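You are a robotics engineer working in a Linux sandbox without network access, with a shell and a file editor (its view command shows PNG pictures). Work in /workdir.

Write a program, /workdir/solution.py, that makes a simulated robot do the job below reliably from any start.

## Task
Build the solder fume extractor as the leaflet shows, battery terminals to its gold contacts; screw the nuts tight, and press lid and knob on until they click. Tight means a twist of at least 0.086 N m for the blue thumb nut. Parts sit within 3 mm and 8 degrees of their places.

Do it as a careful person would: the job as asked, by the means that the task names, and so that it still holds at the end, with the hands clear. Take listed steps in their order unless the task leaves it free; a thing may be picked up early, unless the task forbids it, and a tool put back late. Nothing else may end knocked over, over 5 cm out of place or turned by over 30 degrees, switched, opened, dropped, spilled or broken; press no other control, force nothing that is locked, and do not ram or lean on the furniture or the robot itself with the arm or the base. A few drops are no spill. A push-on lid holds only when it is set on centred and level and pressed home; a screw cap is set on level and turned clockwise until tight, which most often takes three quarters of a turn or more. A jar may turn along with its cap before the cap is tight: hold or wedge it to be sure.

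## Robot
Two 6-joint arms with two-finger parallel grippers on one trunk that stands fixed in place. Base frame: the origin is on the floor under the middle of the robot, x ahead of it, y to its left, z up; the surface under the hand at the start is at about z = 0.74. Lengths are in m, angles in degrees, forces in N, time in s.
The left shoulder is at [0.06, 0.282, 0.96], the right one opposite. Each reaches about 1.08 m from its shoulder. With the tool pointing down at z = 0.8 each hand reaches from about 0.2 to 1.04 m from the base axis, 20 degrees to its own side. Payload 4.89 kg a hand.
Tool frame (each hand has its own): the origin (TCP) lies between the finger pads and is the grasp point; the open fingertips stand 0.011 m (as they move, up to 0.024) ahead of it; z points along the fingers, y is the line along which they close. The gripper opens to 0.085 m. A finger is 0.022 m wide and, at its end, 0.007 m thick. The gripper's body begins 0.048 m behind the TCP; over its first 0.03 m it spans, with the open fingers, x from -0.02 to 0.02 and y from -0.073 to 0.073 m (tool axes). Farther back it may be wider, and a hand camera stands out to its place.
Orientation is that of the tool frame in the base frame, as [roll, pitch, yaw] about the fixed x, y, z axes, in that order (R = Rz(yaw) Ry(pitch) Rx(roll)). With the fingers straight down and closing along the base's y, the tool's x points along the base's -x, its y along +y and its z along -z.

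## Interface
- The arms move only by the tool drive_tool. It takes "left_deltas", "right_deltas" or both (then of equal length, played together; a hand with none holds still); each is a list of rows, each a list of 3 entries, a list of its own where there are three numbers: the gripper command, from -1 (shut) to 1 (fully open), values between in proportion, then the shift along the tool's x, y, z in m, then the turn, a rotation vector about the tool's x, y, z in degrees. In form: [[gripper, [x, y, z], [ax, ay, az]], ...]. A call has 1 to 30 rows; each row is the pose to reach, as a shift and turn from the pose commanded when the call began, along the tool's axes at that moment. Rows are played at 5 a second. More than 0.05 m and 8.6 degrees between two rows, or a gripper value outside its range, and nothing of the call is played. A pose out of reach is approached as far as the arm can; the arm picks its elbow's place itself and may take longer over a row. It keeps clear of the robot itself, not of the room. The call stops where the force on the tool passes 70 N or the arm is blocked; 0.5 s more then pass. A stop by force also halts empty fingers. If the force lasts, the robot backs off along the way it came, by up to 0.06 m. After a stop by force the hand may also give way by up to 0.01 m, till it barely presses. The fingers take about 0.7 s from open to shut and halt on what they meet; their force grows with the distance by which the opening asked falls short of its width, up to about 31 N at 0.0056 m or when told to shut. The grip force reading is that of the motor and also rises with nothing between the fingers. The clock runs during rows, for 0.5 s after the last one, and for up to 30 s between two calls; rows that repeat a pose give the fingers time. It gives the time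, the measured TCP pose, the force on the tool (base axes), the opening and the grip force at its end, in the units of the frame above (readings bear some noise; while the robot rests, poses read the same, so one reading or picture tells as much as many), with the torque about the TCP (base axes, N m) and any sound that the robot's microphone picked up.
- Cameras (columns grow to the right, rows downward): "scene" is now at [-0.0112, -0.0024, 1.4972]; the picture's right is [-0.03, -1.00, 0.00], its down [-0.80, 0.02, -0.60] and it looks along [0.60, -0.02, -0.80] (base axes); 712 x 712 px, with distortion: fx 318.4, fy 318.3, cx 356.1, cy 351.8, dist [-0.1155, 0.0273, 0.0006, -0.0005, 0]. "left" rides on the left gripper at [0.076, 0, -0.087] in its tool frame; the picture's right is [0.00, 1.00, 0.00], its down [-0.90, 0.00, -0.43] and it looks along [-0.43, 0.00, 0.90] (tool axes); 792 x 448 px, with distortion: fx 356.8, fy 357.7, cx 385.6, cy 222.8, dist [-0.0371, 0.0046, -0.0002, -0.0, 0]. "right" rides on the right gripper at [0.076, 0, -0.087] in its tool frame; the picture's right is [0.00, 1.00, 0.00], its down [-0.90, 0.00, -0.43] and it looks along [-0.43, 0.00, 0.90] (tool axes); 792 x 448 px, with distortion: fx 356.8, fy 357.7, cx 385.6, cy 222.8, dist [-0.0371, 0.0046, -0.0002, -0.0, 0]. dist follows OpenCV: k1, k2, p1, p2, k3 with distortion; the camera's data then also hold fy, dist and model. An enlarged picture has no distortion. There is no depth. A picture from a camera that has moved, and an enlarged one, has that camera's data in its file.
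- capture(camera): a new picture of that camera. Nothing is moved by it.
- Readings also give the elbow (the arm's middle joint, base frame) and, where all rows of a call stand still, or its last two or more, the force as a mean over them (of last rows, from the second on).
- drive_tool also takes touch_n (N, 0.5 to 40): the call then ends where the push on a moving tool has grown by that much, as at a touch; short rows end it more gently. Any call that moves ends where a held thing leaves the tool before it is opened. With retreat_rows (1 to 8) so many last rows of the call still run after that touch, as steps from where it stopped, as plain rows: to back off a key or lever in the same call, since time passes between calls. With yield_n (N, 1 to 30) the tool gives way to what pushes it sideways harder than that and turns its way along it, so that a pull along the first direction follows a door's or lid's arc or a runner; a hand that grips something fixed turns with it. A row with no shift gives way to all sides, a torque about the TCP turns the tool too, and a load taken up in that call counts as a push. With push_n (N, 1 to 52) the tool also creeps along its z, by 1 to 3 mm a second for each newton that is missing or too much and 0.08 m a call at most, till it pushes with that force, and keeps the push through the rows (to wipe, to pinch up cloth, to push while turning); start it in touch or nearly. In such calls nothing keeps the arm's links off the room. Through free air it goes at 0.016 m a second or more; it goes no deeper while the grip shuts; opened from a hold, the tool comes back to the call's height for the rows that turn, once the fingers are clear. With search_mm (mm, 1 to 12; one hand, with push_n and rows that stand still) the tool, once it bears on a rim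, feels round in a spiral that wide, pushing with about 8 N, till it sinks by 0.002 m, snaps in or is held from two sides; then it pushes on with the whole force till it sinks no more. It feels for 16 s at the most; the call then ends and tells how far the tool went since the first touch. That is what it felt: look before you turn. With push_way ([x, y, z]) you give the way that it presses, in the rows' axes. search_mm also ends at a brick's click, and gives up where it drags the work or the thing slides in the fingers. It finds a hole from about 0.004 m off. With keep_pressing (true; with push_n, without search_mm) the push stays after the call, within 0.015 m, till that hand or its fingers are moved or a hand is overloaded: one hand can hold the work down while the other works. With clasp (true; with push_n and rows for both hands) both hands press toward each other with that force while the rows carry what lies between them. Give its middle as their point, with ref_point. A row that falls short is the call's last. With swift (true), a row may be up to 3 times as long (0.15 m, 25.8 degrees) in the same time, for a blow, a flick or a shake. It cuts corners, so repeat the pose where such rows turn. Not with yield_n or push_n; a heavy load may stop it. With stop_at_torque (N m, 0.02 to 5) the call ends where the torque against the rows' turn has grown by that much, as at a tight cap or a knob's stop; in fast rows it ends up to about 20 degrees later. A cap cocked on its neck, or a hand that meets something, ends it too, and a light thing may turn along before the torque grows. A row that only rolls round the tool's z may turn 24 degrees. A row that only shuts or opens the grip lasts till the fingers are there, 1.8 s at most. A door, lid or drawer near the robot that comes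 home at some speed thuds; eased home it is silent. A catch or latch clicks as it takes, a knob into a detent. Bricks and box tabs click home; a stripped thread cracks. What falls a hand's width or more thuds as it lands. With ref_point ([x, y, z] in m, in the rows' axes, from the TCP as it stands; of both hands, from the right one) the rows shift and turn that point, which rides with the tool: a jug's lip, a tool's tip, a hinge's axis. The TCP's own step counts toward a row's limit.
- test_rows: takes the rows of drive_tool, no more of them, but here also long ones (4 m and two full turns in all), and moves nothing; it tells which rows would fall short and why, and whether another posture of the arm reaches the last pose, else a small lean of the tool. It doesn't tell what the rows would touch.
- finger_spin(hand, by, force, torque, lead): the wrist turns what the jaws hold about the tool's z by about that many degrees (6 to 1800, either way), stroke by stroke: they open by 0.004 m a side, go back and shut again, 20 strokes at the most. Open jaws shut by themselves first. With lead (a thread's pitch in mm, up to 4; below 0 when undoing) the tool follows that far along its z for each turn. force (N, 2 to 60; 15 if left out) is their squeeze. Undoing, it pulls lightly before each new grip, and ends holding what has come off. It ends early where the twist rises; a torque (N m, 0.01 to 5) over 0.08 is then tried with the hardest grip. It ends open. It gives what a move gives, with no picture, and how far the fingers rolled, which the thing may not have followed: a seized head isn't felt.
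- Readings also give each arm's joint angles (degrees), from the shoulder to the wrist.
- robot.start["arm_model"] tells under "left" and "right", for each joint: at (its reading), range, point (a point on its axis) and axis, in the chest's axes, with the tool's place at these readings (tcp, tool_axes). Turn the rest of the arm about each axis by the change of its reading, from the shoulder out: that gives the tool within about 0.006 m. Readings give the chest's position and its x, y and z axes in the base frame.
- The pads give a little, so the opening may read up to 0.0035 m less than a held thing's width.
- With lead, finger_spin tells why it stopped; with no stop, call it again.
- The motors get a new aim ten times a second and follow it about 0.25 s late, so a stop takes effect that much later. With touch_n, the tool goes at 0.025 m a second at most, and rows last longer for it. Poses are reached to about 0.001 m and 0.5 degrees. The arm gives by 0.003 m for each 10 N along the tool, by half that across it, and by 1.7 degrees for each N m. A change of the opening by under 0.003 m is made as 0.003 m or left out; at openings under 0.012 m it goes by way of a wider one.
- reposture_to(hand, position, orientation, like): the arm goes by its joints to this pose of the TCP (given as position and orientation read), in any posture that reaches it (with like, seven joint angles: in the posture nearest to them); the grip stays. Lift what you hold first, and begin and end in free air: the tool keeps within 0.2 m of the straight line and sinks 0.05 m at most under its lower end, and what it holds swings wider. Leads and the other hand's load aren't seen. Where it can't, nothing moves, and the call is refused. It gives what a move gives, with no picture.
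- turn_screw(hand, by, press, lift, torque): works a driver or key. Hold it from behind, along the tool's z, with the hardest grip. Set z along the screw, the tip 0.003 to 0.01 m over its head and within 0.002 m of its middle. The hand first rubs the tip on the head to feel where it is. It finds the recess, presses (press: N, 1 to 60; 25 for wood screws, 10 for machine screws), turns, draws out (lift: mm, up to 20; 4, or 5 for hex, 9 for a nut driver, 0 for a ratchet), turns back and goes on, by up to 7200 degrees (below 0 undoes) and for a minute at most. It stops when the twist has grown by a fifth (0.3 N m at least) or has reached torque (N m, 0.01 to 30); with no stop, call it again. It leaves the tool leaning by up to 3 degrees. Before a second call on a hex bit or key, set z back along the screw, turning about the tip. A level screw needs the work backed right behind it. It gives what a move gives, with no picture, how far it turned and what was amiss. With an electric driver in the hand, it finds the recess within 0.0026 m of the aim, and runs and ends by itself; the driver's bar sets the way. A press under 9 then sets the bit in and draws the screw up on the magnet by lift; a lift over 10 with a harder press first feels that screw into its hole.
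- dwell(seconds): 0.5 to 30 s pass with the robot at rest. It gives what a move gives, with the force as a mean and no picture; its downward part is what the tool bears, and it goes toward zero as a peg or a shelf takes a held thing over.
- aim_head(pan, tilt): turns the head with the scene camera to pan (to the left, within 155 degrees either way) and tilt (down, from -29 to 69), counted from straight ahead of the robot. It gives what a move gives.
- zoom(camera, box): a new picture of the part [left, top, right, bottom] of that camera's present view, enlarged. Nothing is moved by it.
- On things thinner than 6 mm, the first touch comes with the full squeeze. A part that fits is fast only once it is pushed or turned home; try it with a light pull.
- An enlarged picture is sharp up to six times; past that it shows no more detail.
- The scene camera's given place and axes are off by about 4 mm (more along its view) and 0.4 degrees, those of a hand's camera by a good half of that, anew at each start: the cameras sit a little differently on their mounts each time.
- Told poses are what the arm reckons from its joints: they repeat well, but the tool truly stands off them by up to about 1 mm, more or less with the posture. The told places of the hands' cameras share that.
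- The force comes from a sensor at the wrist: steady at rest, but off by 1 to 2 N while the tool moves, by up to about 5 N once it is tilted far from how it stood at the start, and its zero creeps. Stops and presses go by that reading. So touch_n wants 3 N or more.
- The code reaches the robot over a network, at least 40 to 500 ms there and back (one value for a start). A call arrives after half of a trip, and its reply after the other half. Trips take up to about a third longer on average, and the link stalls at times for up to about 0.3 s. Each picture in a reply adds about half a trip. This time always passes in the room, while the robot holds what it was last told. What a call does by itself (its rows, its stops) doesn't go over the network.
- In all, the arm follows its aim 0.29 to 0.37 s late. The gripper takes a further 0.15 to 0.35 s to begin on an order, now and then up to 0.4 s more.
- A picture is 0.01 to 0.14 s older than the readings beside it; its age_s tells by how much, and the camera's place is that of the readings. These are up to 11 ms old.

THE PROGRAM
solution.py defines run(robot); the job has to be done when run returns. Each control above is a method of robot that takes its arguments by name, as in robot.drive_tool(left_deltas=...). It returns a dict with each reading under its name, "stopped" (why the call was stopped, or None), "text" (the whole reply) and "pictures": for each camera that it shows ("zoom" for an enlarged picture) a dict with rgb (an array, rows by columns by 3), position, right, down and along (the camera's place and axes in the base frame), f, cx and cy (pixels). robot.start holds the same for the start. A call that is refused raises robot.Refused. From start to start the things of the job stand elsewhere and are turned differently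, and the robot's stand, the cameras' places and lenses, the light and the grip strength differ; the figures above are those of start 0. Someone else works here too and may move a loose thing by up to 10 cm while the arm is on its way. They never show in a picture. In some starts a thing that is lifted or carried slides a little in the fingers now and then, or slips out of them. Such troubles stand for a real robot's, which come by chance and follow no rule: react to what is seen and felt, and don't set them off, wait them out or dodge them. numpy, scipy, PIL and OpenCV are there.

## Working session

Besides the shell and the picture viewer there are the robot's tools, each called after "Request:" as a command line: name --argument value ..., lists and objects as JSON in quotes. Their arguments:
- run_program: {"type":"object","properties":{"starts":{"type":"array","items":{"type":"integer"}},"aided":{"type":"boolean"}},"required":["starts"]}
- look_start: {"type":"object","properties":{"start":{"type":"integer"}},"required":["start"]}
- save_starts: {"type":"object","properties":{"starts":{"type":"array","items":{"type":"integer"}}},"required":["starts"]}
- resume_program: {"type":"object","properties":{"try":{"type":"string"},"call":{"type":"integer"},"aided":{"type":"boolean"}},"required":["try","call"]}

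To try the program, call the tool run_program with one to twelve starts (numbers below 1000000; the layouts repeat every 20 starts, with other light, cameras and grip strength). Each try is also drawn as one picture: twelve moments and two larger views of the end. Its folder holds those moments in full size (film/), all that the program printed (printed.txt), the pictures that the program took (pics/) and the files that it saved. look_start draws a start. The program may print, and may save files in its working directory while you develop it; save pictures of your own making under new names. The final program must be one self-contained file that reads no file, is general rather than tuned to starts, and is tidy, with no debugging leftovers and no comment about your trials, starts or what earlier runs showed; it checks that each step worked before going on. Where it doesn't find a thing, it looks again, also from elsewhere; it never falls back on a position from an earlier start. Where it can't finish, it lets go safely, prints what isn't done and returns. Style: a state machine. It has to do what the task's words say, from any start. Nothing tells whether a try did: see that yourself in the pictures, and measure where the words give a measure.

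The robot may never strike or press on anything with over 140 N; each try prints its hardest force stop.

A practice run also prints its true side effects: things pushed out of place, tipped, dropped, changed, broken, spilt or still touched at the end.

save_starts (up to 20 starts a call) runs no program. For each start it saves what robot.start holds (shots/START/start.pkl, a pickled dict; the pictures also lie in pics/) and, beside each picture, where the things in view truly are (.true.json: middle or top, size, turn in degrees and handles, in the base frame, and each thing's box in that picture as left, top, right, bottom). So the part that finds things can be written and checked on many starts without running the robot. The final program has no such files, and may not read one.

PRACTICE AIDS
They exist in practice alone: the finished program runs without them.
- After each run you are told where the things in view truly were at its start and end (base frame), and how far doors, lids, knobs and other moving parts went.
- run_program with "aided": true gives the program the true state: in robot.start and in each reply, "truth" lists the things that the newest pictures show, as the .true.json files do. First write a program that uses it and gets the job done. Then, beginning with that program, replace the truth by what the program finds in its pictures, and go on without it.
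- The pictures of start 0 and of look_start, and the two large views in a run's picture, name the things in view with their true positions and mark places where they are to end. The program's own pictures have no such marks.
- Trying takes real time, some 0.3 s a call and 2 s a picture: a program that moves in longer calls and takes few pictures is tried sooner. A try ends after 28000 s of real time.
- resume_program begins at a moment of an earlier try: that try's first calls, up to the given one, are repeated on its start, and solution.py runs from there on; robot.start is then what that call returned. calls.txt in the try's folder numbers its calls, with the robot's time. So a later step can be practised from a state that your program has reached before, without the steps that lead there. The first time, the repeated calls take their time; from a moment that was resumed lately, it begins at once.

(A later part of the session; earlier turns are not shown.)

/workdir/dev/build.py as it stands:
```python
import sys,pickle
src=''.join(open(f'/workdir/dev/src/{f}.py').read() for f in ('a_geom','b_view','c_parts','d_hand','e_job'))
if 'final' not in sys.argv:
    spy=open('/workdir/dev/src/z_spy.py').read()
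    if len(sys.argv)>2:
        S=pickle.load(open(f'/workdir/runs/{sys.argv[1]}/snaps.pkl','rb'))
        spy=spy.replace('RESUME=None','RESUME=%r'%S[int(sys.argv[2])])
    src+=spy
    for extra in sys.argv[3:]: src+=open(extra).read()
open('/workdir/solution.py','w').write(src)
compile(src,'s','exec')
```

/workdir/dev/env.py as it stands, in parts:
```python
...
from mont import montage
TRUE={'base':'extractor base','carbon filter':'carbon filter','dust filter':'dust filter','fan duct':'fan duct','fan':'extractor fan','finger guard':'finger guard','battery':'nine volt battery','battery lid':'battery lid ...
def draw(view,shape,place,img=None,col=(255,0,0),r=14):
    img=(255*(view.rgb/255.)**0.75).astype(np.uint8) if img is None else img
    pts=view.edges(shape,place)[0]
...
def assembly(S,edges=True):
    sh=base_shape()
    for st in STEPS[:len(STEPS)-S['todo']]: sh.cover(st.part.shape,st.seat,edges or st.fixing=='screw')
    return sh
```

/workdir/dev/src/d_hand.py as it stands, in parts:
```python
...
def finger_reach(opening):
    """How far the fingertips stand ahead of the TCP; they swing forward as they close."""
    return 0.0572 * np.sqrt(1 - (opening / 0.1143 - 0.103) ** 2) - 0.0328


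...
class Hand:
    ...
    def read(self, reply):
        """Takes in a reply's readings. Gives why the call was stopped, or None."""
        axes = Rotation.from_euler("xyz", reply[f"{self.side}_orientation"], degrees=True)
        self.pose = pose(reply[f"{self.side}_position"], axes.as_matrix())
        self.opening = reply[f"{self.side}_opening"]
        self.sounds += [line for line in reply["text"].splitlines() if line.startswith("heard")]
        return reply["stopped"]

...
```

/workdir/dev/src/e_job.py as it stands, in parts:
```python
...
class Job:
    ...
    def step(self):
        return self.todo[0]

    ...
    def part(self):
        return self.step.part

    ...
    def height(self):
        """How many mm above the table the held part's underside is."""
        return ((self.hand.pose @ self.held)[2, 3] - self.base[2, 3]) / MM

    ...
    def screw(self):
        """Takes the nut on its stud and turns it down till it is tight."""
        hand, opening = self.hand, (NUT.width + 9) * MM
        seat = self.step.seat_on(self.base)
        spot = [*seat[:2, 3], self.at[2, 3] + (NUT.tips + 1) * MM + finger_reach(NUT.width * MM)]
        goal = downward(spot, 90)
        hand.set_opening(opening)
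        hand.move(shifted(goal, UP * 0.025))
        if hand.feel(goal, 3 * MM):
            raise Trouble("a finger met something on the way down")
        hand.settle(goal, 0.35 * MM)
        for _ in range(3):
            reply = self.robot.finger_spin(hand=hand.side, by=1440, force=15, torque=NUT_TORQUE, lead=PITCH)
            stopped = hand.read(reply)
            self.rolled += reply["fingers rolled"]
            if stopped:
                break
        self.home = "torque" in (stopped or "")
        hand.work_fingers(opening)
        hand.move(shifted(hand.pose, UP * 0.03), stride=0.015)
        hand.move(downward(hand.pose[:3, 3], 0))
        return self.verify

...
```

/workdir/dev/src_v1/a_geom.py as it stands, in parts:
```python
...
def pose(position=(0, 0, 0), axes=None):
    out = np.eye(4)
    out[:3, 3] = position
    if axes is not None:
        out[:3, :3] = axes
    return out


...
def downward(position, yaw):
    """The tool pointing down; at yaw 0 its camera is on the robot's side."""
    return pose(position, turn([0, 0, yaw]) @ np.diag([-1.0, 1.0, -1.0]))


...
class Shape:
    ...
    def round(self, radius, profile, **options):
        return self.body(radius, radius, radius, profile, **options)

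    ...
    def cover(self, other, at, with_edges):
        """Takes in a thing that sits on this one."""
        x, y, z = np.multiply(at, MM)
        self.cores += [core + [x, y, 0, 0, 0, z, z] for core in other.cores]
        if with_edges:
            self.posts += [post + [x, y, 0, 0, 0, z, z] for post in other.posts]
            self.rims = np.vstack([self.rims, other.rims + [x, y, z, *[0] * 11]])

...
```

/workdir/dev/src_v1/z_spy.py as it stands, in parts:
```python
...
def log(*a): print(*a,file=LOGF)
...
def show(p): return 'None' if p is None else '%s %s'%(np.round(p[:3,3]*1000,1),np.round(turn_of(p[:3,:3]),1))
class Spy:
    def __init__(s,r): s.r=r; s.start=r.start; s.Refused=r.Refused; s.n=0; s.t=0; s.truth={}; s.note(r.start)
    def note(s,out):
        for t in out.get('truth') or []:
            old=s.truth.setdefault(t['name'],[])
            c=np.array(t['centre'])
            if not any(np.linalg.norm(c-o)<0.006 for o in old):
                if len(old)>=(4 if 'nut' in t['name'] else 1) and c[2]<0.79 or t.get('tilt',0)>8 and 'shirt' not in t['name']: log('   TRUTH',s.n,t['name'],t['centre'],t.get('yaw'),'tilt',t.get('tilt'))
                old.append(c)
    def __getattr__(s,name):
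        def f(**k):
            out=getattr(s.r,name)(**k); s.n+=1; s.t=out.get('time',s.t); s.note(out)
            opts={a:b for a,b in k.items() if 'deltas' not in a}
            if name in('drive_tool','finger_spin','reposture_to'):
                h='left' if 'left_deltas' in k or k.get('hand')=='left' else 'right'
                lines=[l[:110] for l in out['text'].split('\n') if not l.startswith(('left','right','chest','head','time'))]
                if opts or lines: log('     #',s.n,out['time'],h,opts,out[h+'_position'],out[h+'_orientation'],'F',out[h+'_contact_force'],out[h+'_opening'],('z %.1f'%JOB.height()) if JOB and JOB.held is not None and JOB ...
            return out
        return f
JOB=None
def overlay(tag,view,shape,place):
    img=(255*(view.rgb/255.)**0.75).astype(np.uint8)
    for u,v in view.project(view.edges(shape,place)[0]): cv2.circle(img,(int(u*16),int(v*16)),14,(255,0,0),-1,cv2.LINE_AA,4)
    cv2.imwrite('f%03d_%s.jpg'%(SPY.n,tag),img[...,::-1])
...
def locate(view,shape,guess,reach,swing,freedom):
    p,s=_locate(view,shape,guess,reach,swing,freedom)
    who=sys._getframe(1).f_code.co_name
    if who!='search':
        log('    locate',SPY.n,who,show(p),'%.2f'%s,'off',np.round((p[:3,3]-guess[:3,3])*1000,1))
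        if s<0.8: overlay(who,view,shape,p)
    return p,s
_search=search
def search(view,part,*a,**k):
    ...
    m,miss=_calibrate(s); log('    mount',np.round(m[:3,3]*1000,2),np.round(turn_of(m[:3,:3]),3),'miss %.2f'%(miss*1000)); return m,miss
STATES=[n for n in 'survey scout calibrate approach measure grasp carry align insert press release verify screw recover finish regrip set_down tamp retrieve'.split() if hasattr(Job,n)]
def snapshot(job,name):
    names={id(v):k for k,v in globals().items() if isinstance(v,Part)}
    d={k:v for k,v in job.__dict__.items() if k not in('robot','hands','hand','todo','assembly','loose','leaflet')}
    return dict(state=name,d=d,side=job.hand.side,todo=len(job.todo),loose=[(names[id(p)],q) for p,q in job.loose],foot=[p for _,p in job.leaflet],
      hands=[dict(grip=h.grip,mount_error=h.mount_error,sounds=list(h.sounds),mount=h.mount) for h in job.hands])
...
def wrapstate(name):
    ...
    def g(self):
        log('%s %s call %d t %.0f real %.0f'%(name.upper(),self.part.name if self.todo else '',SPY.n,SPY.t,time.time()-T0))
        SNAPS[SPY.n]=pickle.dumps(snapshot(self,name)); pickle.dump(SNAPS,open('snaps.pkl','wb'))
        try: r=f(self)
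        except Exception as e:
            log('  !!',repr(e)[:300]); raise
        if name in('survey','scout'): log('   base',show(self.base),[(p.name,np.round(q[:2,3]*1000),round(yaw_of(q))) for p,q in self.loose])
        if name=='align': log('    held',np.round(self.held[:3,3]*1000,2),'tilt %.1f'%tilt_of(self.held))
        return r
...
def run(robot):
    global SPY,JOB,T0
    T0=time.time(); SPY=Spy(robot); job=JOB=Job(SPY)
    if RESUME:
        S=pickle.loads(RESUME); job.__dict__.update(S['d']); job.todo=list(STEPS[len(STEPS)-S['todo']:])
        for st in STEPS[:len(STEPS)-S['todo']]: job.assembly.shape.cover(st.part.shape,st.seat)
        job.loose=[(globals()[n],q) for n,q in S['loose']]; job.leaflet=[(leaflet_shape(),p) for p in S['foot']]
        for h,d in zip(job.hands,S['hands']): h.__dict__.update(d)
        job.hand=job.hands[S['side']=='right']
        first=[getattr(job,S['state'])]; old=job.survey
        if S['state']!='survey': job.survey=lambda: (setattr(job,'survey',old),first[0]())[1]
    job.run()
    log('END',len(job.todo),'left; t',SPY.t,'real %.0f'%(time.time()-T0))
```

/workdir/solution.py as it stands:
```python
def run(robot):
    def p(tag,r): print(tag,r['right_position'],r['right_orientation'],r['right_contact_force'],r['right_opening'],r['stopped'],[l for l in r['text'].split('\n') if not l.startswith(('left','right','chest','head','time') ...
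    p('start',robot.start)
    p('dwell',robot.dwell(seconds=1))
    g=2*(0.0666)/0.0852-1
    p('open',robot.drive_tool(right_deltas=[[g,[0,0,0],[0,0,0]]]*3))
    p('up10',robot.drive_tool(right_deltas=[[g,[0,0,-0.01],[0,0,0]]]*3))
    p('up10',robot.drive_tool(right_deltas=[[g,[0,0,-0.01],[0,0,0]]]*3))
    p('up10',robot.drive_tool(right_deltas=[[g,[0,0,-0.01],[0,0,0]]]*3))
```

View /workdir/runs/010_start32/f051_measure.jpg

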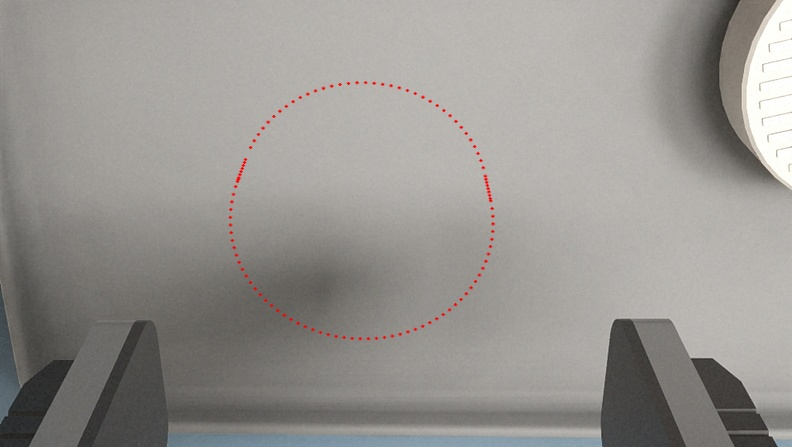

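```bash
cd /workdir/dev; python3 - <<'E'
s=open('src/e_job.py').read()
s=s.replace('''        spot = [*seat[:2, 3], self.at[2, 3] + (NUT.tips + 1) * MM + finger_reach(NUT.width * MM)]
        goal = downward(spot, 90)
''','''        rise = max(0.0, self.step.proud - PITCH * self.rolled / 360) + NUT.tips + 0.5
        goal = downward(seat[:3, 3] + UP * (rise * MM + finger_reach(NUT.width * MM)), 90)
''')
s=s.replace('reply["fingers rolled"]','reply.get("fingers rolled", 0)')
open('src/e_job.py','w').write(s)
s=open('src/z_spy.py').read()
i=s.index('    def note(s,out):'); j=s.index('    def __getattr__')
s=s[:i]+'''    def note(s,out):
        seen={}
        for t in out.get('truth') or []: seen.setdefault(t['name'],[]).append(t)
        for n,ts in seen.items():
            old=s.truth.setdefault(n,[])
            for t in ts:
                c=np.array(t['centre'])
                if any(np.linalg.norm(c-o)<0.005 and abs(t.get('tilt',0)-ot)<4 for o,ot in old): continue
                mine=JOB and JOB.todo and TRUE[JOB.part.name]==n and JOB.held is not None
                first=len(old)<(4 if 'nut' in n else 1)
                if not first and not mine or (t.get('tilt',0)>4 and n in TRUE.values()): log('   TRUTH',s.n,n,t['centre'],t.get('yaw'),'tilt',t.get('tilt'))
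                old.append((c,t.get('tilt',0)))
'''+s[j:]
s=s.replace("class Spy:","TRUE={'base':'extractor base','carbon filter':'carbon filter','dust filter':'dust filter','fan duct':'fan duct','fan':'extractor fan','finger guard':'finger guard','battery':'nine volt battery','battery lid':'battery lid','speed knob':'speed knob','thumb nut':'blue thumb nut'}\nJOB=None\nclass Spy:")
s=s.replace("lines=[l[:110] for l","lines=[l[:90].replace('the force on the tool changed by as much as was asked','touch').split('; the commanded')[0] for l")
s=s.replace("('z %.1f'%JOB.height()) if JOB and JOB.held is not None and JOB.base is not None else ''","('z %.1f'%(JOB.height()+1000*(out[h+'_position'][2]-JOB.hand.pose[2,3]))) if JOB and JOB.held is not None and JOB.base is not None else ''")
s=s.replace("return out\n        return f\nJOB=None","return out\n        return f")
s=s.replace("if who!='search':","if who=='<genexpr>' or who=='<listcomp>': who=sys._getframe(2).f_code.co_name\n    if who=='best_of': who=sys._getframe(3).f_code.co_name\n    if who!='search':")
s=s.replace("if s<0.8: overlay(who,view,shape,p)","if s<0.62 and who in('see_base','see_held'): overlay(who,view,shape,p)")
s=s.replace("'robot','hands','hand','todo','assembly','loose','leaflet')","'robot','hands','hand','todo','assembly','rigid','loose','leaflet')")
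s=s.replace("job.assembly.shape.cover(st.part.shape,st.seat)","job.assembly.shape.cover(st.part.shape,st.seat,True); job.rigid.cover(st.part.shape,st.seat,st.fixing!='lay')")
s=s.replace("regrip set_down","retry regrip set_down")
s=s.replace("        if name=='align':","        if name=='verify' or name=='align': log('    base',show(self.base))\n        if name=='screw': log('    rolled',self.rolled,self.home)\n        if name=='align':")
s=s.replace("_search=search","""_refine=refine
def refine(views,shape,place,freedom,reach=1.5*MM):
    p,s=_refine(views,shape,place,freedom,reach)
    if sys._getframe(1).f_code.co_name=='see_base' and len(views)==1: log('    rigid',SPY.n,'%.2f'%s,np.round((p[:3,3]-place[:3,3])*1000,1))
    return p,s
_search=search""")
open('src/z_spy.py','w').write(s)
E
python3 build.py; cat > sumlog.py <<'E'
import sys,glob,re
for d in sorted(glob.glob(f'/workdir/runs/{sys.argv[1]}_*')):
    L=open(d+'/log.txt').read().split('\n')
    print('==',d.split('/')[-1],[l for l in L if l.startswith('END')])
    state=''
    for l in L:
        if re.match(r'[A-Z]{4}',l): state=l.split(' t ')[0]
        if l.startswith('  !!') or l.startswith(('RETRY','TAMP','SET_DOWN','REGRIP')): print('   ',state,'|',l.strip()[:120] if l.startswith('  !!') else '')
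        elif 'TRUTH' in l and '-t' in sys.argv: print('       ',state,'|',l.strip())
        elif 'heard' in l and 'snap' not in l: print('   ',state,'|',l[l.index('heard'):][:100])
E
```

```text
(no output)
```

Request:
run_program --starts '[40,41,42,43,44,45,46,47,48,49,50,51]' --aided true

```text
start 40: the program ran to its end; ended at 1354 s after 406 calls; force stops 0; side effects: none; picture: runs/012_start40/film.png
truly, at the start (base frame, m): extractor base middle [0.57, -0.04, 0.787], turned -37.0 degrees; carbon filter middle [0.657, -0.213, 0.752], turned -86.0 degrees; dust filter middle [0.662, -0.295, 0.751], turned -86.0 degrees; fan duct middle [0.547, 0.239, 0.76], turned -90.0 degrees; extractor fan middle [0.547, 0.145, 0.756], turned -90.0 degrees; finger guard middle [0.651, 0.239, 0.75], turned -90.0 degrees; nine volt battery middle [0.551, -0.21, 0.752], turned -86.0 degrees; battery lid middle [0.555, -0.274, 0.754], turned -86.0 degrees; speed knob middle [0.559, -0.336, 0.752], turned -86.0 degrees; blue thumb nut middle [0.622, 0.173, 0.754], turned -90.0 degrees; blue thumb nut middle [0.672, 0.173, 0.754], turned -90.0 degrees; blue thumb nut middle [0.622, 0.123, 0.754], turned -90.0 degrees; blue thumb nut middle [0.672, 0.123, 0.754], turned -90.0 degrees; filter parts tray middle [0.603, -0.269, 0.746], turned -86.0 degrees; fan parts tray middle [0.599, 0.192, 0.746], turned -90.0 degrees; fume extractor leaflet middle [0.849, 0.035, 0.873], turned -87.0 degrees
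truly, at the end (base frame, m): extractor base middle [0.568, -0.038, 0.787], turned -37.0 degrees; fan duct middle [0.536, -0.012, 0.778], turned -128.0 degrees; extractor fan middle [0.536, -0.012, 0.806], turned -128.0 degrees; finger guard middle [0.535, -0.013, 0.825], turned -128.0 degrees; battery lid middle [0.592, -0.056, 0.773], turned -38.0 degrees; speed knob middle [0.624, -0.081, 0.774], turned -124.0 degrees; blue thumb nut middle [0.57, -0.008, 0.832], turned -158.0 degrees; blue thumb nut middle [0.54, -0.047, 0.832], turned -163.0 degrees; blue thumb nut middle [0.5, -0.017, 0.832], turned -162.0 degrees; blue thumb nut middle [0.53, 0.023, 0.832], turned -166.0 degrees; orange workshop t-shirt middle [0.609, -0.538, 0.776], its own corners (two of the hem, then the upper outer ends) [[0.614, -0.458, 0.742], [0.632, -0.534, 0.741], [0.511, -0.555, 0.741], [0.682, -0.478, 0.743]], the middle of its top edge [0.557, -0.629, 0.742], 17% lying open; yellow plug middle [0.426, 0.635, 0.746], turned -90.0 degrees; filter parts tray middle [0.603, -0.269, 0.746], turned -86.0 degrees; fan parts tray middle [0.599, 0.192, 0.746], turned -90.0 degrees
thumb nut: the base isn't where it was
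The fume extractor is built.

start 41: the program ran to its end; ended at 1400 s after 399 calls; force stops 0; side effects: none; picture: runs/012_start41/film.png
truly, at the start (base frame, m): extractor base middle [0.566, -0.036, 0.787], turned 131.0 degrees; carbon filter middle [0.657, -0.2, 0.752], turned -90.0 degrees; dust filter middle [0.657, -0.282, 0.751], turned -90.0 degrees; fan duct middle [0.547, 0.239, 0.76], turned -90.0 degrees; extractor fan middle [0.547, 0.145, 0.756], turned -90.0 degrees; finger guard middle [0.651, 0.239, 0.75], turned -90.0 degrees; nine volt battery middle [0.551, -0.19, 0.752], turned -90.0 degrees; battery lid middle [0.551, -0.254, 0.754], turned -90.0 degrees; speed knob middle [0.551, -0.316, 0.752], turned -90.0 degrees; blue thumb nut middle [0.622, 0.173, 0.754], turned -90.0 degrees; blue thumb nut middle [0.672, 0.173, 0.754], turned -90.0 degrees; blue thumb nut middle [0.622, 0.123, 0.754], turned -90.0 degrees; blue thumb nut middle [0.672, 0.123, 0.754], turned -90.0 degrees; filter parts tray middle [0.599, -0.252, 0.746], turned -90.0 degrees; fan parts tray middle [0.599, 0.192, 0.746], turned -90.0 degrees; fume extractor leaflet middle [0.87, 0.045, 0.873], turned -86.0 degrees
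truly, at the end (base frame, m): extractor base middle [0.566, -0.036, 0.787], turned 130.0 degrees; fan duct middle [0.592, -0.068, 0.778], turned -51.0 degrees; extractor fan middle [0.593, -0.068, 0.806], turned -51.0 degrees; finger guard middle [0.593, -0.068, 0.825], turned -51.0 degrees; battery lid middle [0.547, -0.013, 0.773], turned -50.0 degrees; speed knob middle [0.521, 0.018, 0.774], turned -140.0 degrees; blue thumb nut middle [0.557, -0.065, 0.832], turned -80.0 degrees; blue thumb nut middle [0.596, -0.033, 0.832], turned -84.0 degrees; blue thumb nut middle [0.628, -0.072, 0.832], turned -85.0 degrees; blue thumb nut middle [0.589, -0.104, 0.832], turned -89.0 degrees; orange workshop t-shirt middle [0.609, -0.539, 0.776], its own corners (two of the hem, then the upper outer ends) [[0.613, -0.458, 0.742], [0.632, -0.534, 0.741], [0.511, -0.555, 0.741], [0.682, -0.478, 0.743]], the middle of its top edge [0.557, -0.629, 0.742], 17% lying open; yellow plug middle [0.427, 0.635, 0.746], turned -90.0 degrees; filter parts tray middle [0.599, -0.252, 0.746], turned -90.0 degrees; fan parts tray middle [0.599, 0.192, 0.746], turned -90.0 degrees
carbon filter: a close look doesn't show it
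The fume extractor is built.

start 42: the program ran to its end; ended at 1330 s after 397 calls; force stops 0; side effects: none; picture: runs/012_start42/film.png
truly, at the start (base frame, m): extractor base middle [0.666, 0.017, 0.787], turned 153.0 degrees; carbon filter middle [0.755, -0.151, 0.752], turned -90.0 degrees; dust filter middle [0.755, -0.233, 0.751], turned -90.0 degrees; fan duct middle [0.647, 0.289, 0.76], turned -90.0 degrees; extractor fan middle [0.647, 0.195, 0.756], turned -90.0 degrees; finger guard middle [0.751, 0.289, 0.75], turned -90.0 degrees; nine volt battery middle [0.649, -0.141, 0.752], turned -90.0 degrees; battery lid middle [0.649, -0.205, 0.754], turned -90.0 degrees; speed knob middle [0.649, -0.267, 0.752], turned -90.0 degrees; blue thumb nut middle [0.722, 0.223, 0.754], turned -90.0 degrees; blue thumb nut middle [0.772, 0.223, 0.754], turned -90.0 degrees; blue thumb nut middle [0.722, 0.173, 0.754], turned -90.0 degrees; blue thumb nut middle [0.772, 0.173, 0.754], turned -90.0 degrees; filter parts tray middle [0.697, -0.203, 0.746], turned -90.0 degrees; fan parts tray middle [0.699, 0.242, 0.746], turned -90.0 degrees; orange workshop t-shirt middle [0.709, -0.489, 0.776], its own corners (two of the hem, then the upper outer ends) [[0.713, -0.408, 0.742], [0.732, -0.484, 0.741], [0.611, -0.505, 0.741], [0.782, -0.428, 0.743]], the middle of its top edge [0.657, -0.579, 0.742], 17% lying open
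truly, at the end (base frame, m): extractor base middle [0.668, 0.017, 0.787], turned 153.0 degrees; carbon filter middle [0.706, -0.001, 0.77], turned -116.0 degrees; dust filter middle [0.705, -0.002, 0.782], turned -105.0 degrees; fan duct middle [0.705, -0.002, 0.778], turned -117.0 degrees; extractor fan middle [0.706, -0.002, 0.806], turned -117.0 degrees; finger guard middle [0.706, -0.002, 0.825], turned -117.0 degrees; nine volt battery middle [0.641, 0.03, 0.77], turned 153.0 degrees; battery lid middle [0.641, 0.031, 0.773], turned -26.0 degrees; speed knob middle [0.605, 0.049, 0.774], turned -117.0 degrees; blue thumb nut middle [0.672, -0.013, 0.832], turned -147.0 degrees; blue thumb nut middle [0.694, 0.032, 0.832], turned -159.0 degrees; blue thumb nut middle [0.739, 0.009, 0.832], turned -149.0 degrees; blue thumb nut middle [0.716, -0.035, 0.832], turned -150.0 degrees; orange workshop t-shirt middle [0.709, -0.489, 0.776], its own corners (two of the hem, then the upper outer ends) [[0.713, -0.408, 0.742], [0.732, -0.484, 0.741], [0.611, -0.505, 0.741], [0.782, -0.428, 0.743]], the middle of its top edge [0.657, -0.579, 0.742], 17% lying open; yellow plug middle [0.527, 0.685, 0.746], turned -90.0 degrees; fan parts tray middle [0.699, 0.242, 0.746], turned -90.0 degrees
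thumb nut: the base isn't where it was
The fume extractor is built.

start 43: the program ran to its end; ended at 1361 s after 403 calls; force stops 0; side effects: none; picture: runs/012_start43/film.png
truly, at the start (base frame, m): extractor base middle [0.61, 0.011, 0.787], turned -15.0 degrees; carbon filter middle [0.657, -0.2, 0.752], turned -90.0 degrees; dust filter middle [0.657, -0.282, 0.751], turned -90.0 degrees; fan duct middle [0.547, 0.239, 0.76], turned -90.0 degrees; extractor fan middle [0.547, 0.145, 0.756], turned -90.0 degrees; finger guard middle [0.651, 0.239, 0.75], turned -90.0 degrees; nine volt battery middle [0.551, -0.19, 0.752], turned -90.0 degrees; battery lid middle [0.59, -0.246, 0.754], turned 97.0 degrees; speed knob middle [0.551, -0.316, 0.752], turned -90.0 degrees; blue thumb nut middle [0.622, 0.173, 0.754], turned -90.0 degrees; blue thumb nut middle [0.672, 0.173, 0.754], turned -90.0 degrees; blue thumb nut middle [0.622, 0.123, 0.754], turned -90.0 degrees; blue thumb nut middle [0.672, 0.123, 0.754], turned -90.0 degrees; fan parts tray middle [0.599, 0.192, 0.746], turned -90.0 degrees; filter parts tray middle [0.599, -0.252, 0.746], turned -90.0 degrees; fume extractor leaflet middle [0.876, -0.035, 0.873], turned -88.0 degrees
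truly, at the end (base frame, m): extractor base middle [0.607, 0.013, 0.787], turned -15.0 degrees; fan duct middle [0.566, 0.023, 0.778], turned -105.0 degrees; extractor fan middle [0.565, 0.023, 0.806], turned -105.0 degrees; finger guard middle [0.566, 0.023, 0.825], turned -105.0 degrees; battery lid middle [0.636, 0.005, 0.773], turned 165.0 degrees; speed knob middle [0.674, -0.005, 0.774], turned -105.0 degrees; blue thumb nut middle [0.597, 0.041, 0.832], turned -132.0 degrees; blue thumb nut middle [0.584, -0.007, 0.832], turned -134.0 degrees; blue thumb nut middle [0.535, 0.006, 0.832], turned -133.0 degrees; blue thumb nut middle [0.548, 0.054, 0.832], turned -138.0 degrees; orange workshop t-shirt middle [0.609, -0.538, 0.776], its own corners (two of the hem, then the upper outer ends) [[0.614, -0.458, 0.742], [0.632, -0.534, 0.741], [0.511, -0.555, 0.741], [0.682, -0.478, 0.743]], the middle of its top edge [0.557, -0.629, 0.742], 17% lying open; yellow plug middle [0.426, 0.635, 0.746], turned -90.0 degrees; filter parts tray middle [0.599, -0.252, 0.746], turned -90.0 degrees; fan parts tray middle [0.599, 0.195, 0.746], turned -90.0 degrees
The fume extractor is built.

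start 44: the program ran to its end; ended at 1829 s after 574 calls; force stops 0; side effects: none; picture: runs/012_start44/film.png
truly, at the start (base frame, m): extractor base middle [0.627, -0.042, 0.787], turned 6.0 degrees; carbon filter middle [0.662, -0.241, 0.752], turned -92.0 degrees; dust filter middle [0.66, -0.323, 0.751], turned -92.0 degrees; fan duct middle [0.559, 0.247, 0.76], turned -94.0 degrees; extractor fan middle [0.552, 0.154, 0.756], turned -94.0 degrees; finger guard middle [0.663, 0.239, 0.75], turned -94.0 degrees; nine volt battery middle [0.557, -0.227, 0.752], turned -92.0 degrees; battery lid middle [0.573, -0.298, 0.754], turned 130.0 degrees; speed knob middle [0.552, -0.353, 0.752], turned -92.0 degrees; blue thumb nut middle [0.629, 0.176, 0.754], turned -94.0 degrees; blue thumb nut middle [0.678, 0.172, 0.754], turned -94.0 degrees; blue thumb nut middle [0.625, 0.126, 0.754], turned -94.0 degrees; blue thumb nut middle [0.675, 0.122, 0.754], turned -94.0 degrees; fan parts tray middle [0.607, 0.196, 0.746], turned -94.0 degrees; filter parts tray middle [0.603, -0.291, 0.746], turned -92.0 degrees; orange workshop t-shirt middle [0.609, -0.539, 0.776], its own corners (two of the hem, then the upper outer ends) [[0.613, -0.458, 0.742], [0.632, -0.534, 0.741], [0.511, -0.555, 0.741], [0.682, -0.478, 0.743]], the middle of its top edge [0.557, -0.629, 0.742], 17% lying open
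truly, at the end (base frame, m): extractor base middle [0.625, -0.041, 0.787], turned 5.0 degrees; carbon filter middle [0.583, -0.045, 0.77], turned -94.0 degrees; fan duct middle [0.584, -0.046, 0.778], turned -85.0 degrees; extractor fan middle [0.584, -0.046, 0.806], turned -85.0 degrees; finger guard middle [0.584, -0.046, 0.825], turned -85.0 degrees; nine volt battery middle [0.655, -0.038, 0.77], turned 5.0 degrees; battery lid middle [0.655, -0.039, 0.773], turned -174.0 degrees; speed knob middle [0.695, -0.035, 0.774], turned -87.0 degrees; blue thumb nut middle [0.606, -0.018, 0.832], turned -122.0 degrees; blue thumb nut middle [0.611, -0.068, 0.832], turned -119.0 degrees; blue thumb nut middle [0.561, -0.072, 0.832], turned -121.0 degrees; blue thumb nut middle [0.556, -0.023, 0.832], turned -130.0 degrees; orange workshop t-shirt middle [0.609, -0.539, 0.776], its own corners (two of the hem, then the upper outer ends) [[0.613, -0.458, 0.742], [0.632, -0.534, 0.741], [0.511, -0.555, 0.741], [0.682, -0.478, 0.743]], the middle of its top edge [0.557, -0.629, 0.742], 17% lying open; yellow plug middle [0.427, 0.635, 0.746], turned -90.0 degrees; filter parts tray middle [0.603, -0.291, 0.746], turned -92.0 degrees; fan parts tray middle [0.607, 0.196, 0.746], turned -94.0 degrees
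thumb nut: the base isn't where it was
thumb nut: the base isn't where it was
thumb nut: the base isn't where it was
thumb nut: the base isn't where it was
thumb nut: the base isn't where it was
thumb nut: the base isn't where it was
battery: the base isn't where it was
battery: the base isn't where it was
battery: the base isn't where it was
battery: the base isn't where it was
speed knob: it doesn't go home
speed knob: it doesn't go home
speed knob: it doesn't go home
speed knob: it doesn't go home
speed knob: it doesn't go home
speed knob: it doesn't go home
speed knob: it doesn't go home
speed knob: it doesn't go home
speed knob: it doesn't go home
Not done: speed knob

start 45: the program ran to its end; ended at 1350 s after 374 calls; force stops 0; side effects: none; picture: runs/012_start45/film.png
truly, at the start (base frame, m): extractor base middle [0.555, -0.053, 0.787], turned -22.0 degrees; carbon filter middle [0.657, -0.2, 0.752], turned -90.0 degrees; dust filter middle [0.657, -0.282, 0.751], turned -90.0 degrees; fan duct middle [0.547, 0.239, 0.76], turned -90.0 degrees; extractor fan middle [0.547, 0.145, 0.756], turned -90.0 degrees; finger guard middle [0.651, 0.239, 0.75], turned -90.0 degrees; nine volt battery middle [0.551, -0.19, 0.752], turned -90.0 degrees; battery lid middle [0.588, -0.26, 0.754], turned -112.0 degrees; speed knob middle [0.551, -0.316, 0.752], turned -90.0 degrees; blue thumb nut middle [0.622, 0.173, 0.754], turned -90.0 degrees; blue thumb nut middle [0.672, 0.173, 0.754], turned -90.0 degrees; blue thumb nut middle [0.622, 0.123, 0.754], turned -90.0 degrees; blue thumb nut middle [0.672, 0.123, 0.754], turned -90.0 degrees; filter parts tray middle [0.599, -0.252, 0.746], turned -90.0 degrees; fan parts tray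 middle [0.599, 0.192, 0.746], turned -90.0 degrees; fume extractor leaflet middle [0.863, -0.064, 0.873], turned -86.0 degrees
truly, at the end (base frame, m): extractor base middle [0.553, -0.052, 0.787], turned -23.0 degrees; fan duct middle [0.514, -0.035, 0.778], turned -113.0 degrees; extractor fan middle [0.513, -0.036, 0.806], turned -113.0 degrees; finger guard middle [0.514, -0.036, 0.825], turned -113.0 degrees; battery lid middle [0.58, -0.063, 0.773], turned 157.0 degrees; speed knob middle [0.617, -0.079, 0.774], turned -113.0 degrees; blue thumb nut middle [0.481, -0.049, 0.832], turned -146.0 degrees; blue thumb nut middle [0.501, -0.003, 0.832], turned -150.0 degrees; blue thumb nut middle [0.547, -0.022, 0.832], turned -142.0 degrees; blue thumb nut middle [0.527, -0.068, 0.832], turned -149.0 degrees; orange workshop t-shirt middle [0.609, -0.539, 0.776], its own corners (two of the hem, then the upper outer ends) [[0.613, -0.458, 0.742], [0.632, -0.534, 0.741], [0.511, -0.555, 0.741], [0.682, -0.478, 0.743]], the middle of its top edge [0.557, -0.629, 0.742], 17% lying open; yellow plug middle [0.427, 0.635, 0.746], turned -90.0 degrees; filter parts tray middle [0.599, -0.252, 0.746], turned -90.0 degrees; fan parts tray middle [0.599, 0.192, 0.746], turned -90.0 degrees
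The fume extractor is built.

start 46: the program ran to its end; ended at 755 s after 283 calls; force stops 0; side effects: none; picture: runs/012_start46/film.png
truly, at the start (base frame, m): extractor base middle [0.569, -0.074, 0.787], turned -154.0 degrees; carbon filter middle [0.664, -0.286, 0.752], turned -94.0 degrees; dust filter middle [0.659, -0.368, 0.751], turned -94.0 degrees; fan duct middle [0.549, 0.197, 0.76], turned -96.0 degrees; extractor fan middle [0.54, 0.104, 0.756], turned -96.0 degrees; finger guard middle [0.653, 0.187, 0.75], turned -96.0 degrees; nine volt battery middle [0.559, -0.269, 0.752], turned -94.0 degrees; battery lid middle [0.555, -0.333, 0.754], turned -94.0 degrees; speed knob middle [0.551, -0.395, 0.752], turned -94.0 degrees; blue thumb nut middle [0.617, 0.124, 0.754], turned -96.0 degrees; blue thumb nut middle [0.667, 0.119, 0.754], turned -96.0 degrees; blue thumb nut middle [0.612, 0.074, 0.754], turned -96.0 degrees; blue thumb nut middle [0.662, 0.069, 0.754], turned -96.0 degrees; filter parts tray middle [0.603, -0.334, 0.746], turned -94.0 degrees; fan parts tray middle [0.596, 0.145, 0.746], turned -96.0 degrees; fume extractor leaflet middle [0.854, -0.006, 0.873], turned -87.0 degrees
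truly, at the end (base frame, m): extractor base middle [0.569, -0.074, 0.787], turned -154.0 degrees; carbon filter middle [0.606, -0.055, 0.77], turned -68.0 degrees; dust filter middle [0.607, -0.056, 0.782], turned -67.0 degrees; fan duct middle [0.607, -0.056, 0.778], turned -154.0 degrees; extractor fan middle [0.607, -0.056, 0.806], turned -64.0 degrees; finger guard middle [0.607, -0.056, 0.825], turned -64.0 degrees; nine volt battery middle [0.559, -0.269, 0.752], turned -94.0 degrees; battery lid middle [0.555, -0.333, 0.754], turned -94.0 degrees; speed knob middle [0.551, -0.395, 0.752], turned -94.0 degrees; blue thumb nut middle [0.617, 0.125, 0.754], turned -101.0 degrees; blue thumb nut middle [0.667, 0.119, 0.754], turned -96.0 degrees; blue thumb nut middle [0.354, -0.197, 0.75], turned -102.0 degrees; blue thumb nut middle [0.662, 0.069, 0.754], turned -96.0 degrees; orange workshop t-shirt middle [0.609, -0.589, 0.776], its own corners (two of the hem, then the upper outer ends) [[0.613, -0.508, 0.742], [0.632, -0.584, 0.741], [0.511, -0.605, 0.741], [0.682, -0.528, 0.743]], the middle of its top edge [0.557, -0.679, 0.742], 17% lying open; yellow plug middle [0.427, 0.585, 0.746], turned -90.0 degrees; filter parts tray middle [0.603, -0.334, 0.746], turned -94.0 degrees
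fan duct: a close look doesn't show it
thumb nut: the base isn't where it was
thumb nut: the left hand was stopped: stopped in row 10 (left hand): the held thing left the tool; the commanded pose is now the measured one
thumb nut: the base isn't where it was
thumb nut: the base isn't where it was
thumb nut: the base isn't where it was
thumb nut: the base isn't where it was
thumb nut: the base isn't where it was
thumb nut: the base isn't where it was
thumb nut: the base isn't where it was
Not done: thumb nut, thumb nut, thumb nut, thumb nut, battery, battery lid, speed knob

start 47: the program ran to its end; ended at 1316 s after 403 calls; force stops 0; side effects: none; picture: runs/012_start47/film.png
truly, at the start (base frame, m): extractor base middle [0.62, -0.151, 0.787], turned 26.0 degrees; carbon filter middle [0.707, -0.344, 0.752], turned -98.0 degrees; dust filter middle [0.695, -0.425, 0.751], turned -98.0 degrees; fan duct middle [0.599, 0.136, 0.76], turned -89.0 degrees; extractor fan middle [0.601, 0.042, 0.756], turned -89.0 degrees; finger guard middle [0.703, 0.138, 0.75], turned -89.0 degrees; nine volt battery middle [0.641, -0.317, 0.752], turned -8.0 degrees; battery lid middle [0.594, -0.382, 0.754], turned -98.0 degrees; speed knob middle [0.585, -0.444, 0.752], turned -98.0 degrees; blue thumb nut middle [0.675, 0.072, 0.754], turned -89.0 degrees; blue thumb nut middle [0.725, 0.073, 0.754], turned -89.0 degrees; blue thumb nut middle [0.676, 0.022, 0.754], turned -89.0 degrees; blue thumb nut middle [0.726, 0.023, 0.754], turned -89.0 degrees; fan parts tray middle [0.652, 0.09, 0.746], turned -89.0 degrees; filter parts tray middle [0.642, -0.387, 0.746], turned -98.0 degrees; orange workshop t-shirt middle [0.659, -0.639, 0.776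], its own corners (two of the hem, then the upper outer ends) [[0.663, -0.558, 0.742], [0.682, -0.634, 0.741], [0.561, -0.655, 0.741], [0.732, -0.578, 0.743]], the middle of its top edge [0.607, -0.729, 0.742], 17% lying open
truly, at the end (base frame, m): extractor base middle [0.617, -0.152, 0.787], turned 25.0 degrees; carbon filter middle [0.579, -0.17, 0.77], turned -74.0 degrees; fan duct middle [0.58, -0.17, 0.778], turned -65.0 degrees; extractor fan middle [0.579, -0.17, 0.806], turned -65.0 degrees; finger guard middle [0.579, -0.169, 0.825], turned -65.0 degrees; nine volt battery middle [0.644, -0.139, 0.77], turned 25.0 degrees; battery lid middle [0.644, -0.139, 0.773], turned -155.0 degrees; speed knob middle [0.681, -0.122, 0.774], turned -74.0 degrees; blue thumb nut middle [0.567, -0.203, 0.832], turned -94.0 degrees; blue thumb nut middle [0.546, -0.157, 0.832], turned -98.0 degrees; blue thumb nut middle [0.591, -0.136, 0.832], turned -93.0 degrees; blue thumb nut middle [0.612, -0.181, 0.832], turned -97.0 degrees; yellow plug middle [0.477, 0.535, 0.746], turned -90.0 degrees; filter parts tray middle [0.642, -0.387, 0.746], turned -98.0 degrees; orange workshop t-shirt middle [0.659, -0.639, 0.776], its own corners (two of the hem, then the upper outer ends) [[0.663, -0.558, 0.742], [0.682, -0.634, 0.741], [0.561, -0.655, 0.741], [0.732, -0.578, 0.743]], the middle of its top edge [0.607, -0.729, 0.742], 17% lying open
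thumb nut: the base isn't where it was
thumb nut: the base isn't where it was
The fume extractor is built.

start 48: the program ran to its end; ended at 1504 s after 509 calls; force stops 0; side effects: none; picture: runs/012_start48/film.png
truly, at the start (base frame, m): extractor base middle [0.638, -0.022, 0.787], turned -87.0 degrees; carbon filter middle [0.661, -0.217, 0.752], turned -89.0 degrees; dust filter middle [0.662, -0.299, 0.751], turned -89.0 degrees; fan duct middle [0.547, 0.239, 0.76], turned -90.0 degrees; extractor fan middle [0.547, 0.145, 0.756], turned -90.0 degrees; finger guard middle [0.651, 0.239, 0.75], turned -90.0 degrees; nine volt battery middle [0.554, -0.208, 0.752], turned -89.0 degrees; battery lid middle [0.555, -0.272, 0.754], turned -89.0 degrees; speed knob middle [0.556, -0.334, 0.752], turned -89.0 degrees; blue thumb nut middle [0.622, 0.173, 0.754], turned -90.0 degrees; blue thumb nut middle [0.672, 0.173, 0.754], turned -90.0 degrees; blue thumb nut middle [0.622, 0.123, 0.754], turned -90.0 degrees; blue thumb nut middle [0.672, 0.123, 0.754], turned -90.0 degrees; filter parts tray middle [0.603, -0.27, 0.746], turned -89.0 degrees; fume extractor leaflet middle [0.843, -0.088, 0.873], turned -94.0 degrees; orange workshop t-shirt middle [0.609, -0.539, 0.776], its own corners (two of the hem, then the upper outer ends) [[0.613, -0.458, 0.742], [0.632, -0.534, 0.741], [0.511, -0.555, 0.741], [0.682, -0.478, 0.743]], the middle of its top edge [0.557, -0.629, 0.742], 17% lying open
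truly, at the end (base frame, m): extractor base middle [0.637, -0.026, 0.787], turned -89.0 degrees; carbon filter middle [0.636, 0.016, 0.77], turned -88.0 degrees; dust filter middle [0.636, 0.016, 0.782], turned -76.0 degrees; fan duct middle [0.636, 0.015, 0.778], turned -90.0 degrees; extractor fan middle [0.637, 0.016, 0.806], turned -90.0 degrees; finger guard middle [0.636, 0.016, 0.825], turned -90.0 degrees; nine volt battery middle [0.637, -0.056, 0.77], turned -90.0 degrees; battery lid middle [0.637, -0.056, 0.773], turned -90.0 degrees; speed knob middle [0.638, -0.096, 0.774], turned -178.0 degrees; blue thumb nut middle [0.662, -0.009, 0.832], turned -119.0 degrees; blue thumb nut middle [0.612, -0.009, 0.832], turned -121.0 degrees; blue thumb nut middle [0.611, 0.041, 0.832], turned -117.0 degrees; blue thumb nut middle [0.661, 0.041, 0.832], turned -156.0 degrees; orange workshop t-shirt middle [0.609, -0.539, 0.776], its own corners (two of the hem, then the upper outer ends) [[0.613, -0.458, 0.742], [0.632, -0.534, 0.741], [0.511, -0.555, 0.741], [0.682, -0.478, 0.743]], the middle of its top edge [0.557, -0.629, 0.742], 17% lying open; yellow plug middle [0.427, 0.635, 0.746], turned -90.0 degrees; filter parts tray middle [0.603, -0.27, 0.746], turned -89.0 degrees
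fan: the left hand was stopped: stopped in row 4 (left hand): the held thing left the tool; the commanded pose is now the measured one
speed knob: it doesn't go home
speed knob: it doesn't go home
speed knob: it doesn't go home
speed knob: it doesn't go home
speed knob: it doesn't go home
speed knob: it doesn't go home
speed knob: it doesn't go home
speed knob: it doesn't go home
speed knob: it doesn't go home
Not done: speed knob

start 49: the program ran to its end; ended at 1306 s after 386 calls; force stops 0; side effects: none; picture: runs/012_start49/film.png
truly, at the start (base frame, m): extractor base middle [0.66, -0.02, 0.787], turned -99.0 degrees; carbon filter middle [0.707, -0.2, 0.752], turned -90.0 degrees; dust filter middle [0.707, -0.282, 0.751], turned -90.0 degrees; fan duct middle [0.597, 0.239, 0.76], turned -90.0 degrees; extractor fan middle [0.597, 0.145, 0.756], turned -90.0 degrees; finger guard middle [0.701, 0.239, 0.75], turned -90.0 degrees; nine volt battery middle [0.615, -0.178, 0.752], turned 95.0 degrees; battery lid middle [0.601, -0.254, 0.754], turned -90.0 degrees; speed knob middle [0.601, -0.316, 0.752], turned -90.0 degrees; blue thumb nut middle [0.672, 0.173, 0.754], turned -90.0 degrees; blue thumb nut middle [0.722, 0.173, 0.754], turned -90.0 degrees; blue thumb nut middle [0.672, 0.123, 0.754], turned -90.0 degrees; blue thumb nut middle [0.722, 0.123, 0.754], turned -90.0 degrees; fan parts tray middle [0.649, 0.192, 0.746], turned -90.0 degrees; filter parts tray middle [0.649, -0.252, 0.746], turned -90.0 degrees; fume extractor leaflet middle [0.883, -0.038, 0.873], turned -88.0 degrees
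truly, at the end (base frame, m): extractor base middle [0.66, -0.019, 0.787], turned -98.0 degrees; fan duct middle [0.666, 0.022, 0.778], turned -99.0 degrees; extractor fan middle [0.666, 0.022, 0.806], turned -98.0 degrees; finger guard middle [0.666, 0.022, 0.825], turned -98.0 degrees; battery lid middle [0.655, -0.049, 0.773], turned 82.0 degrees; speed knob middle [0.65, -0.088, 0.774], turned -8.0 degrees; blue thumb nut middle [0.645, 0.051, 0.832], turned -127.0 degrees; blue thumb nut middle [0.694, 0.044, 0.832], turned -135.0 degrees; blue thumb nut middle [0.687, -0.006, 0.832], turned -124.0 degrees; blue thumb nut middle [0.637, 0.001, 0.832], turned -133.0 degrees; orange workshop t-shirt middle [0.659, -0.539, 0.776], its own corners (two of the hem, then the upper outer ends) [[0.663, -0.458, 0.742], [0.682, -0.534, 0.741], [0.561, -0.555, 0.741], [0.732, -0.478, 0.743]], the middle of its top edge [0.607, -0.629, 0.742], 17% lying open; yellow plug middle [0.477, 0.635, 0.746], turned -90.0 degrees; filter parts tray middle [0.649, -0.252, 0.746], turned -90.0 degrees; fan parts tray middle [0.649, 0.193, 0.746], turned -90.0 degrees
The fume extractor is built.

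start 50: the program ran to its end; ended at 1411 s after 408 calls; force stops 0; side effects: none; picture: runs/012_start50/film.png
truly, at the start (base frame, m): extractor base middle [0.648, -0.034, 0.787], turned -165.0 degrees; carbon filter middle [0.712, -0.214, 0.752], turned -94.0 degrees; dust filter middle [0.706, -0.296, 0.751], turned -94.0 degrees; fan duct middle [0.597, 0.239, 0.76], turned -90.0 degrees; extractor fan middle [0.597, 0.145, 0.756], turned -90.0 degrees; finger guard middle [0.701, 0.239, 0.75], turned -90.0 degrees; nine volt battery middle [0.607, -0.196, 0.752], turned -94.0 degrees; battery lid middle [0.602, -0.26, 0.754], turned -94.0 degrees; speed knob middle [0.597, -0.322, 0.752], turned -94.0 degrees; blue thumb nut middle [0.672, 0.173, 0.754], turned -90.0 degrees; blue thumb nut middle [0.722, 0.173, 0.754], turned -90.0 degrees; blue thumb nut middle [0.672, 0.123, 0.754], turned -90.0 degrees; blue thumb nut middle [0.722, 0.123, 0.754], turned -90.0 degrees; fan parts tray middle [0.649, 0.192, 0.746], turned -90.0 degrees; filter parts tray middle [0.65, -0.262, 0.746], turned -94.0 degrees; fume extractor leaflet middle [0.889, 0.039, 0.873], turned -89.0 degrees
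truly, at the end (base frame, m): extractor base middle [0.647, -0.033, 0.787], turned -164.0 degrees; fan duct middle [0.687, -0.021, 0.778], turned -74.0 degrees; extractor fan middle [0.687, -0.021, 0.806], turned -74.0 degrees; finger guard middle [0.687, -0.021, 0.825], turned -74.0 degrees; battery lid middle [0.618, -0.041, 0.773], turned -164.0 degrees; speed knob middle [0.58, -0.052, 0.774], turned -83.0 degrees; blue thumb nut middle [0.705, 0.01, 0.832], turned -104.0 degrees; blue thumb nut middle [0.719, -0.038, 0.832], turned -116.0 degrees; blue thumb nut middle [0.671, -0.052, 0.832], turned -104.0 degrees; blue thumb nut middle [0.657, -0.004, 0.832], turned -108.0 degrees; orange workshop t-shirt middle [0.659, -0.539, 0.776], its own corners (two of the hem, then the upper outer ends) [[0.663, -0.458, 0.742], [0.682, -0.534, 0.741], [0.561, -0.555, 0.741], [0.732, -0.478, 0.743]], the middle of its top edge [0.607, -0.629, 0.742], 17% lying open; yellow plug middle [0.477, 0.635, 0.746], turned -90.0 degrees; filter parts tray middle [0.65, -0.262, 0.746], turned -94.0 degrees; fan parts tray middle [0.649, 0.192, 0.746], turned -90.0 degrees
fan duct: it doesn't sit in the fingers as it should
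fan duct: it doesn't sit in the fingers as it should
fan duct: it met something above its seat
The fume extractor is built.

start 51: the program ran to its end; ended at 1381 s after 393 calls; force stops 0; side effects: none; picture: runs/012_start51/film.png
truly, at the start (base frame, m): extractor base middle [0.663, -0.059, 0.787], turned -175.0 degrees; carbon filter middle [0.707, -0.25, 0.752], turned -90.0 degrees; dust filter middle [0.707, -0.332, 0.751], turned -90.0 degrees; fan duct middle [0.597, 0.189, 0.76], turned -90.0 degrees; extractor fan middle [0.597, 0.095, 0.756], turned -90.0 degrees; finger guard middle [0.701, 0.189, 0.75], turned -90.0 degrees; nine volt battery middle [0.642, -0.252, 0.752], turned -98.0 degrees; battery lid middle [0.601, -0.304, 0.754], turned -90.0 degrees; speed knob middle [0.601, -0.366, 0.752], turned -90.0 degrees; blue thumb nut middle [0.672, 0.123, 0.754], turned -90.0 degrees; blue thumb nut middle [0.722, 0.123, 0.754], turned -90.0 degrees; blue thumb nut middle [0.672, 0.073, 0.754], turned -90.0 degrees; blue thumb nut middle [0.722, 0.073, 0.754], turned -90.0 degrees; filter parts tray middle [0.649, -0.302, 0.746], turned -90.0 degrees; fan parts tray middle [0.649, 0.142, 0.746], turned -90.0 degrees; orange workshop t-shirt middle [0.659, -0.589, 0.776], its own corners (two of the hem, then the upper outer ends) [[0.663, -0.508, 0.742], [0.682, -0.584, 0.741], [0.561, -0.605, 0.741], [0.732, -0.528, 0.743]], the middle of its top edge [0.607, -0.679, 0.742], 17% lying open
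truly, at the end (base frame, m): extractor base middle [0.663, -0.059, 0.787], turned -175.0 degrees; fan duct middle [0.704, -0.055, 0.778], turned -85.0 degrees; extractor fan middle [0.705, -0.055, 0.806], turned -85.0 degrees; finger guard middle [0.705, -0.055, 0.825], turned -85.0 degrees; battery lid middle [0.633, -0.061, 0.773], turned -175.0 degrees; speed knob middle [0.593, -0.065, 0.774], turned -85.0 degrees; blue thumb nut middle [0.682, -0.082, 0.832], turned -110.0 degrees; blue thumb nut middle [0.731, -0.078, 0.832], turned -123.0 degrees; blue thumb nut middle [0.727, -0.028, 0.832], turned -114.0 degrees; blue thumb nut middle [0.677, -0.033, 0.832], turned -115.0 degrees; yellow plug middle [0.477, 0.585, 0.746], turned -90.0 degrees; orange workshop t-shirt middle [0.659, -0.589, 0.776], its own corners (two of the hem, then the upper outer ends) [[0.663, -0.508, 0.742], [0.682, -0.584, 0.741], [0.561, -0.605, 0.741], [0.732, -0.528, 0.743]], the middle of its top edge [0.607, -0.679, 0.742], 17% lying open; filter parts tray middle [0.649, -0.302, 0.746], turned -90.0 degrees
The fume extractor is built.
```

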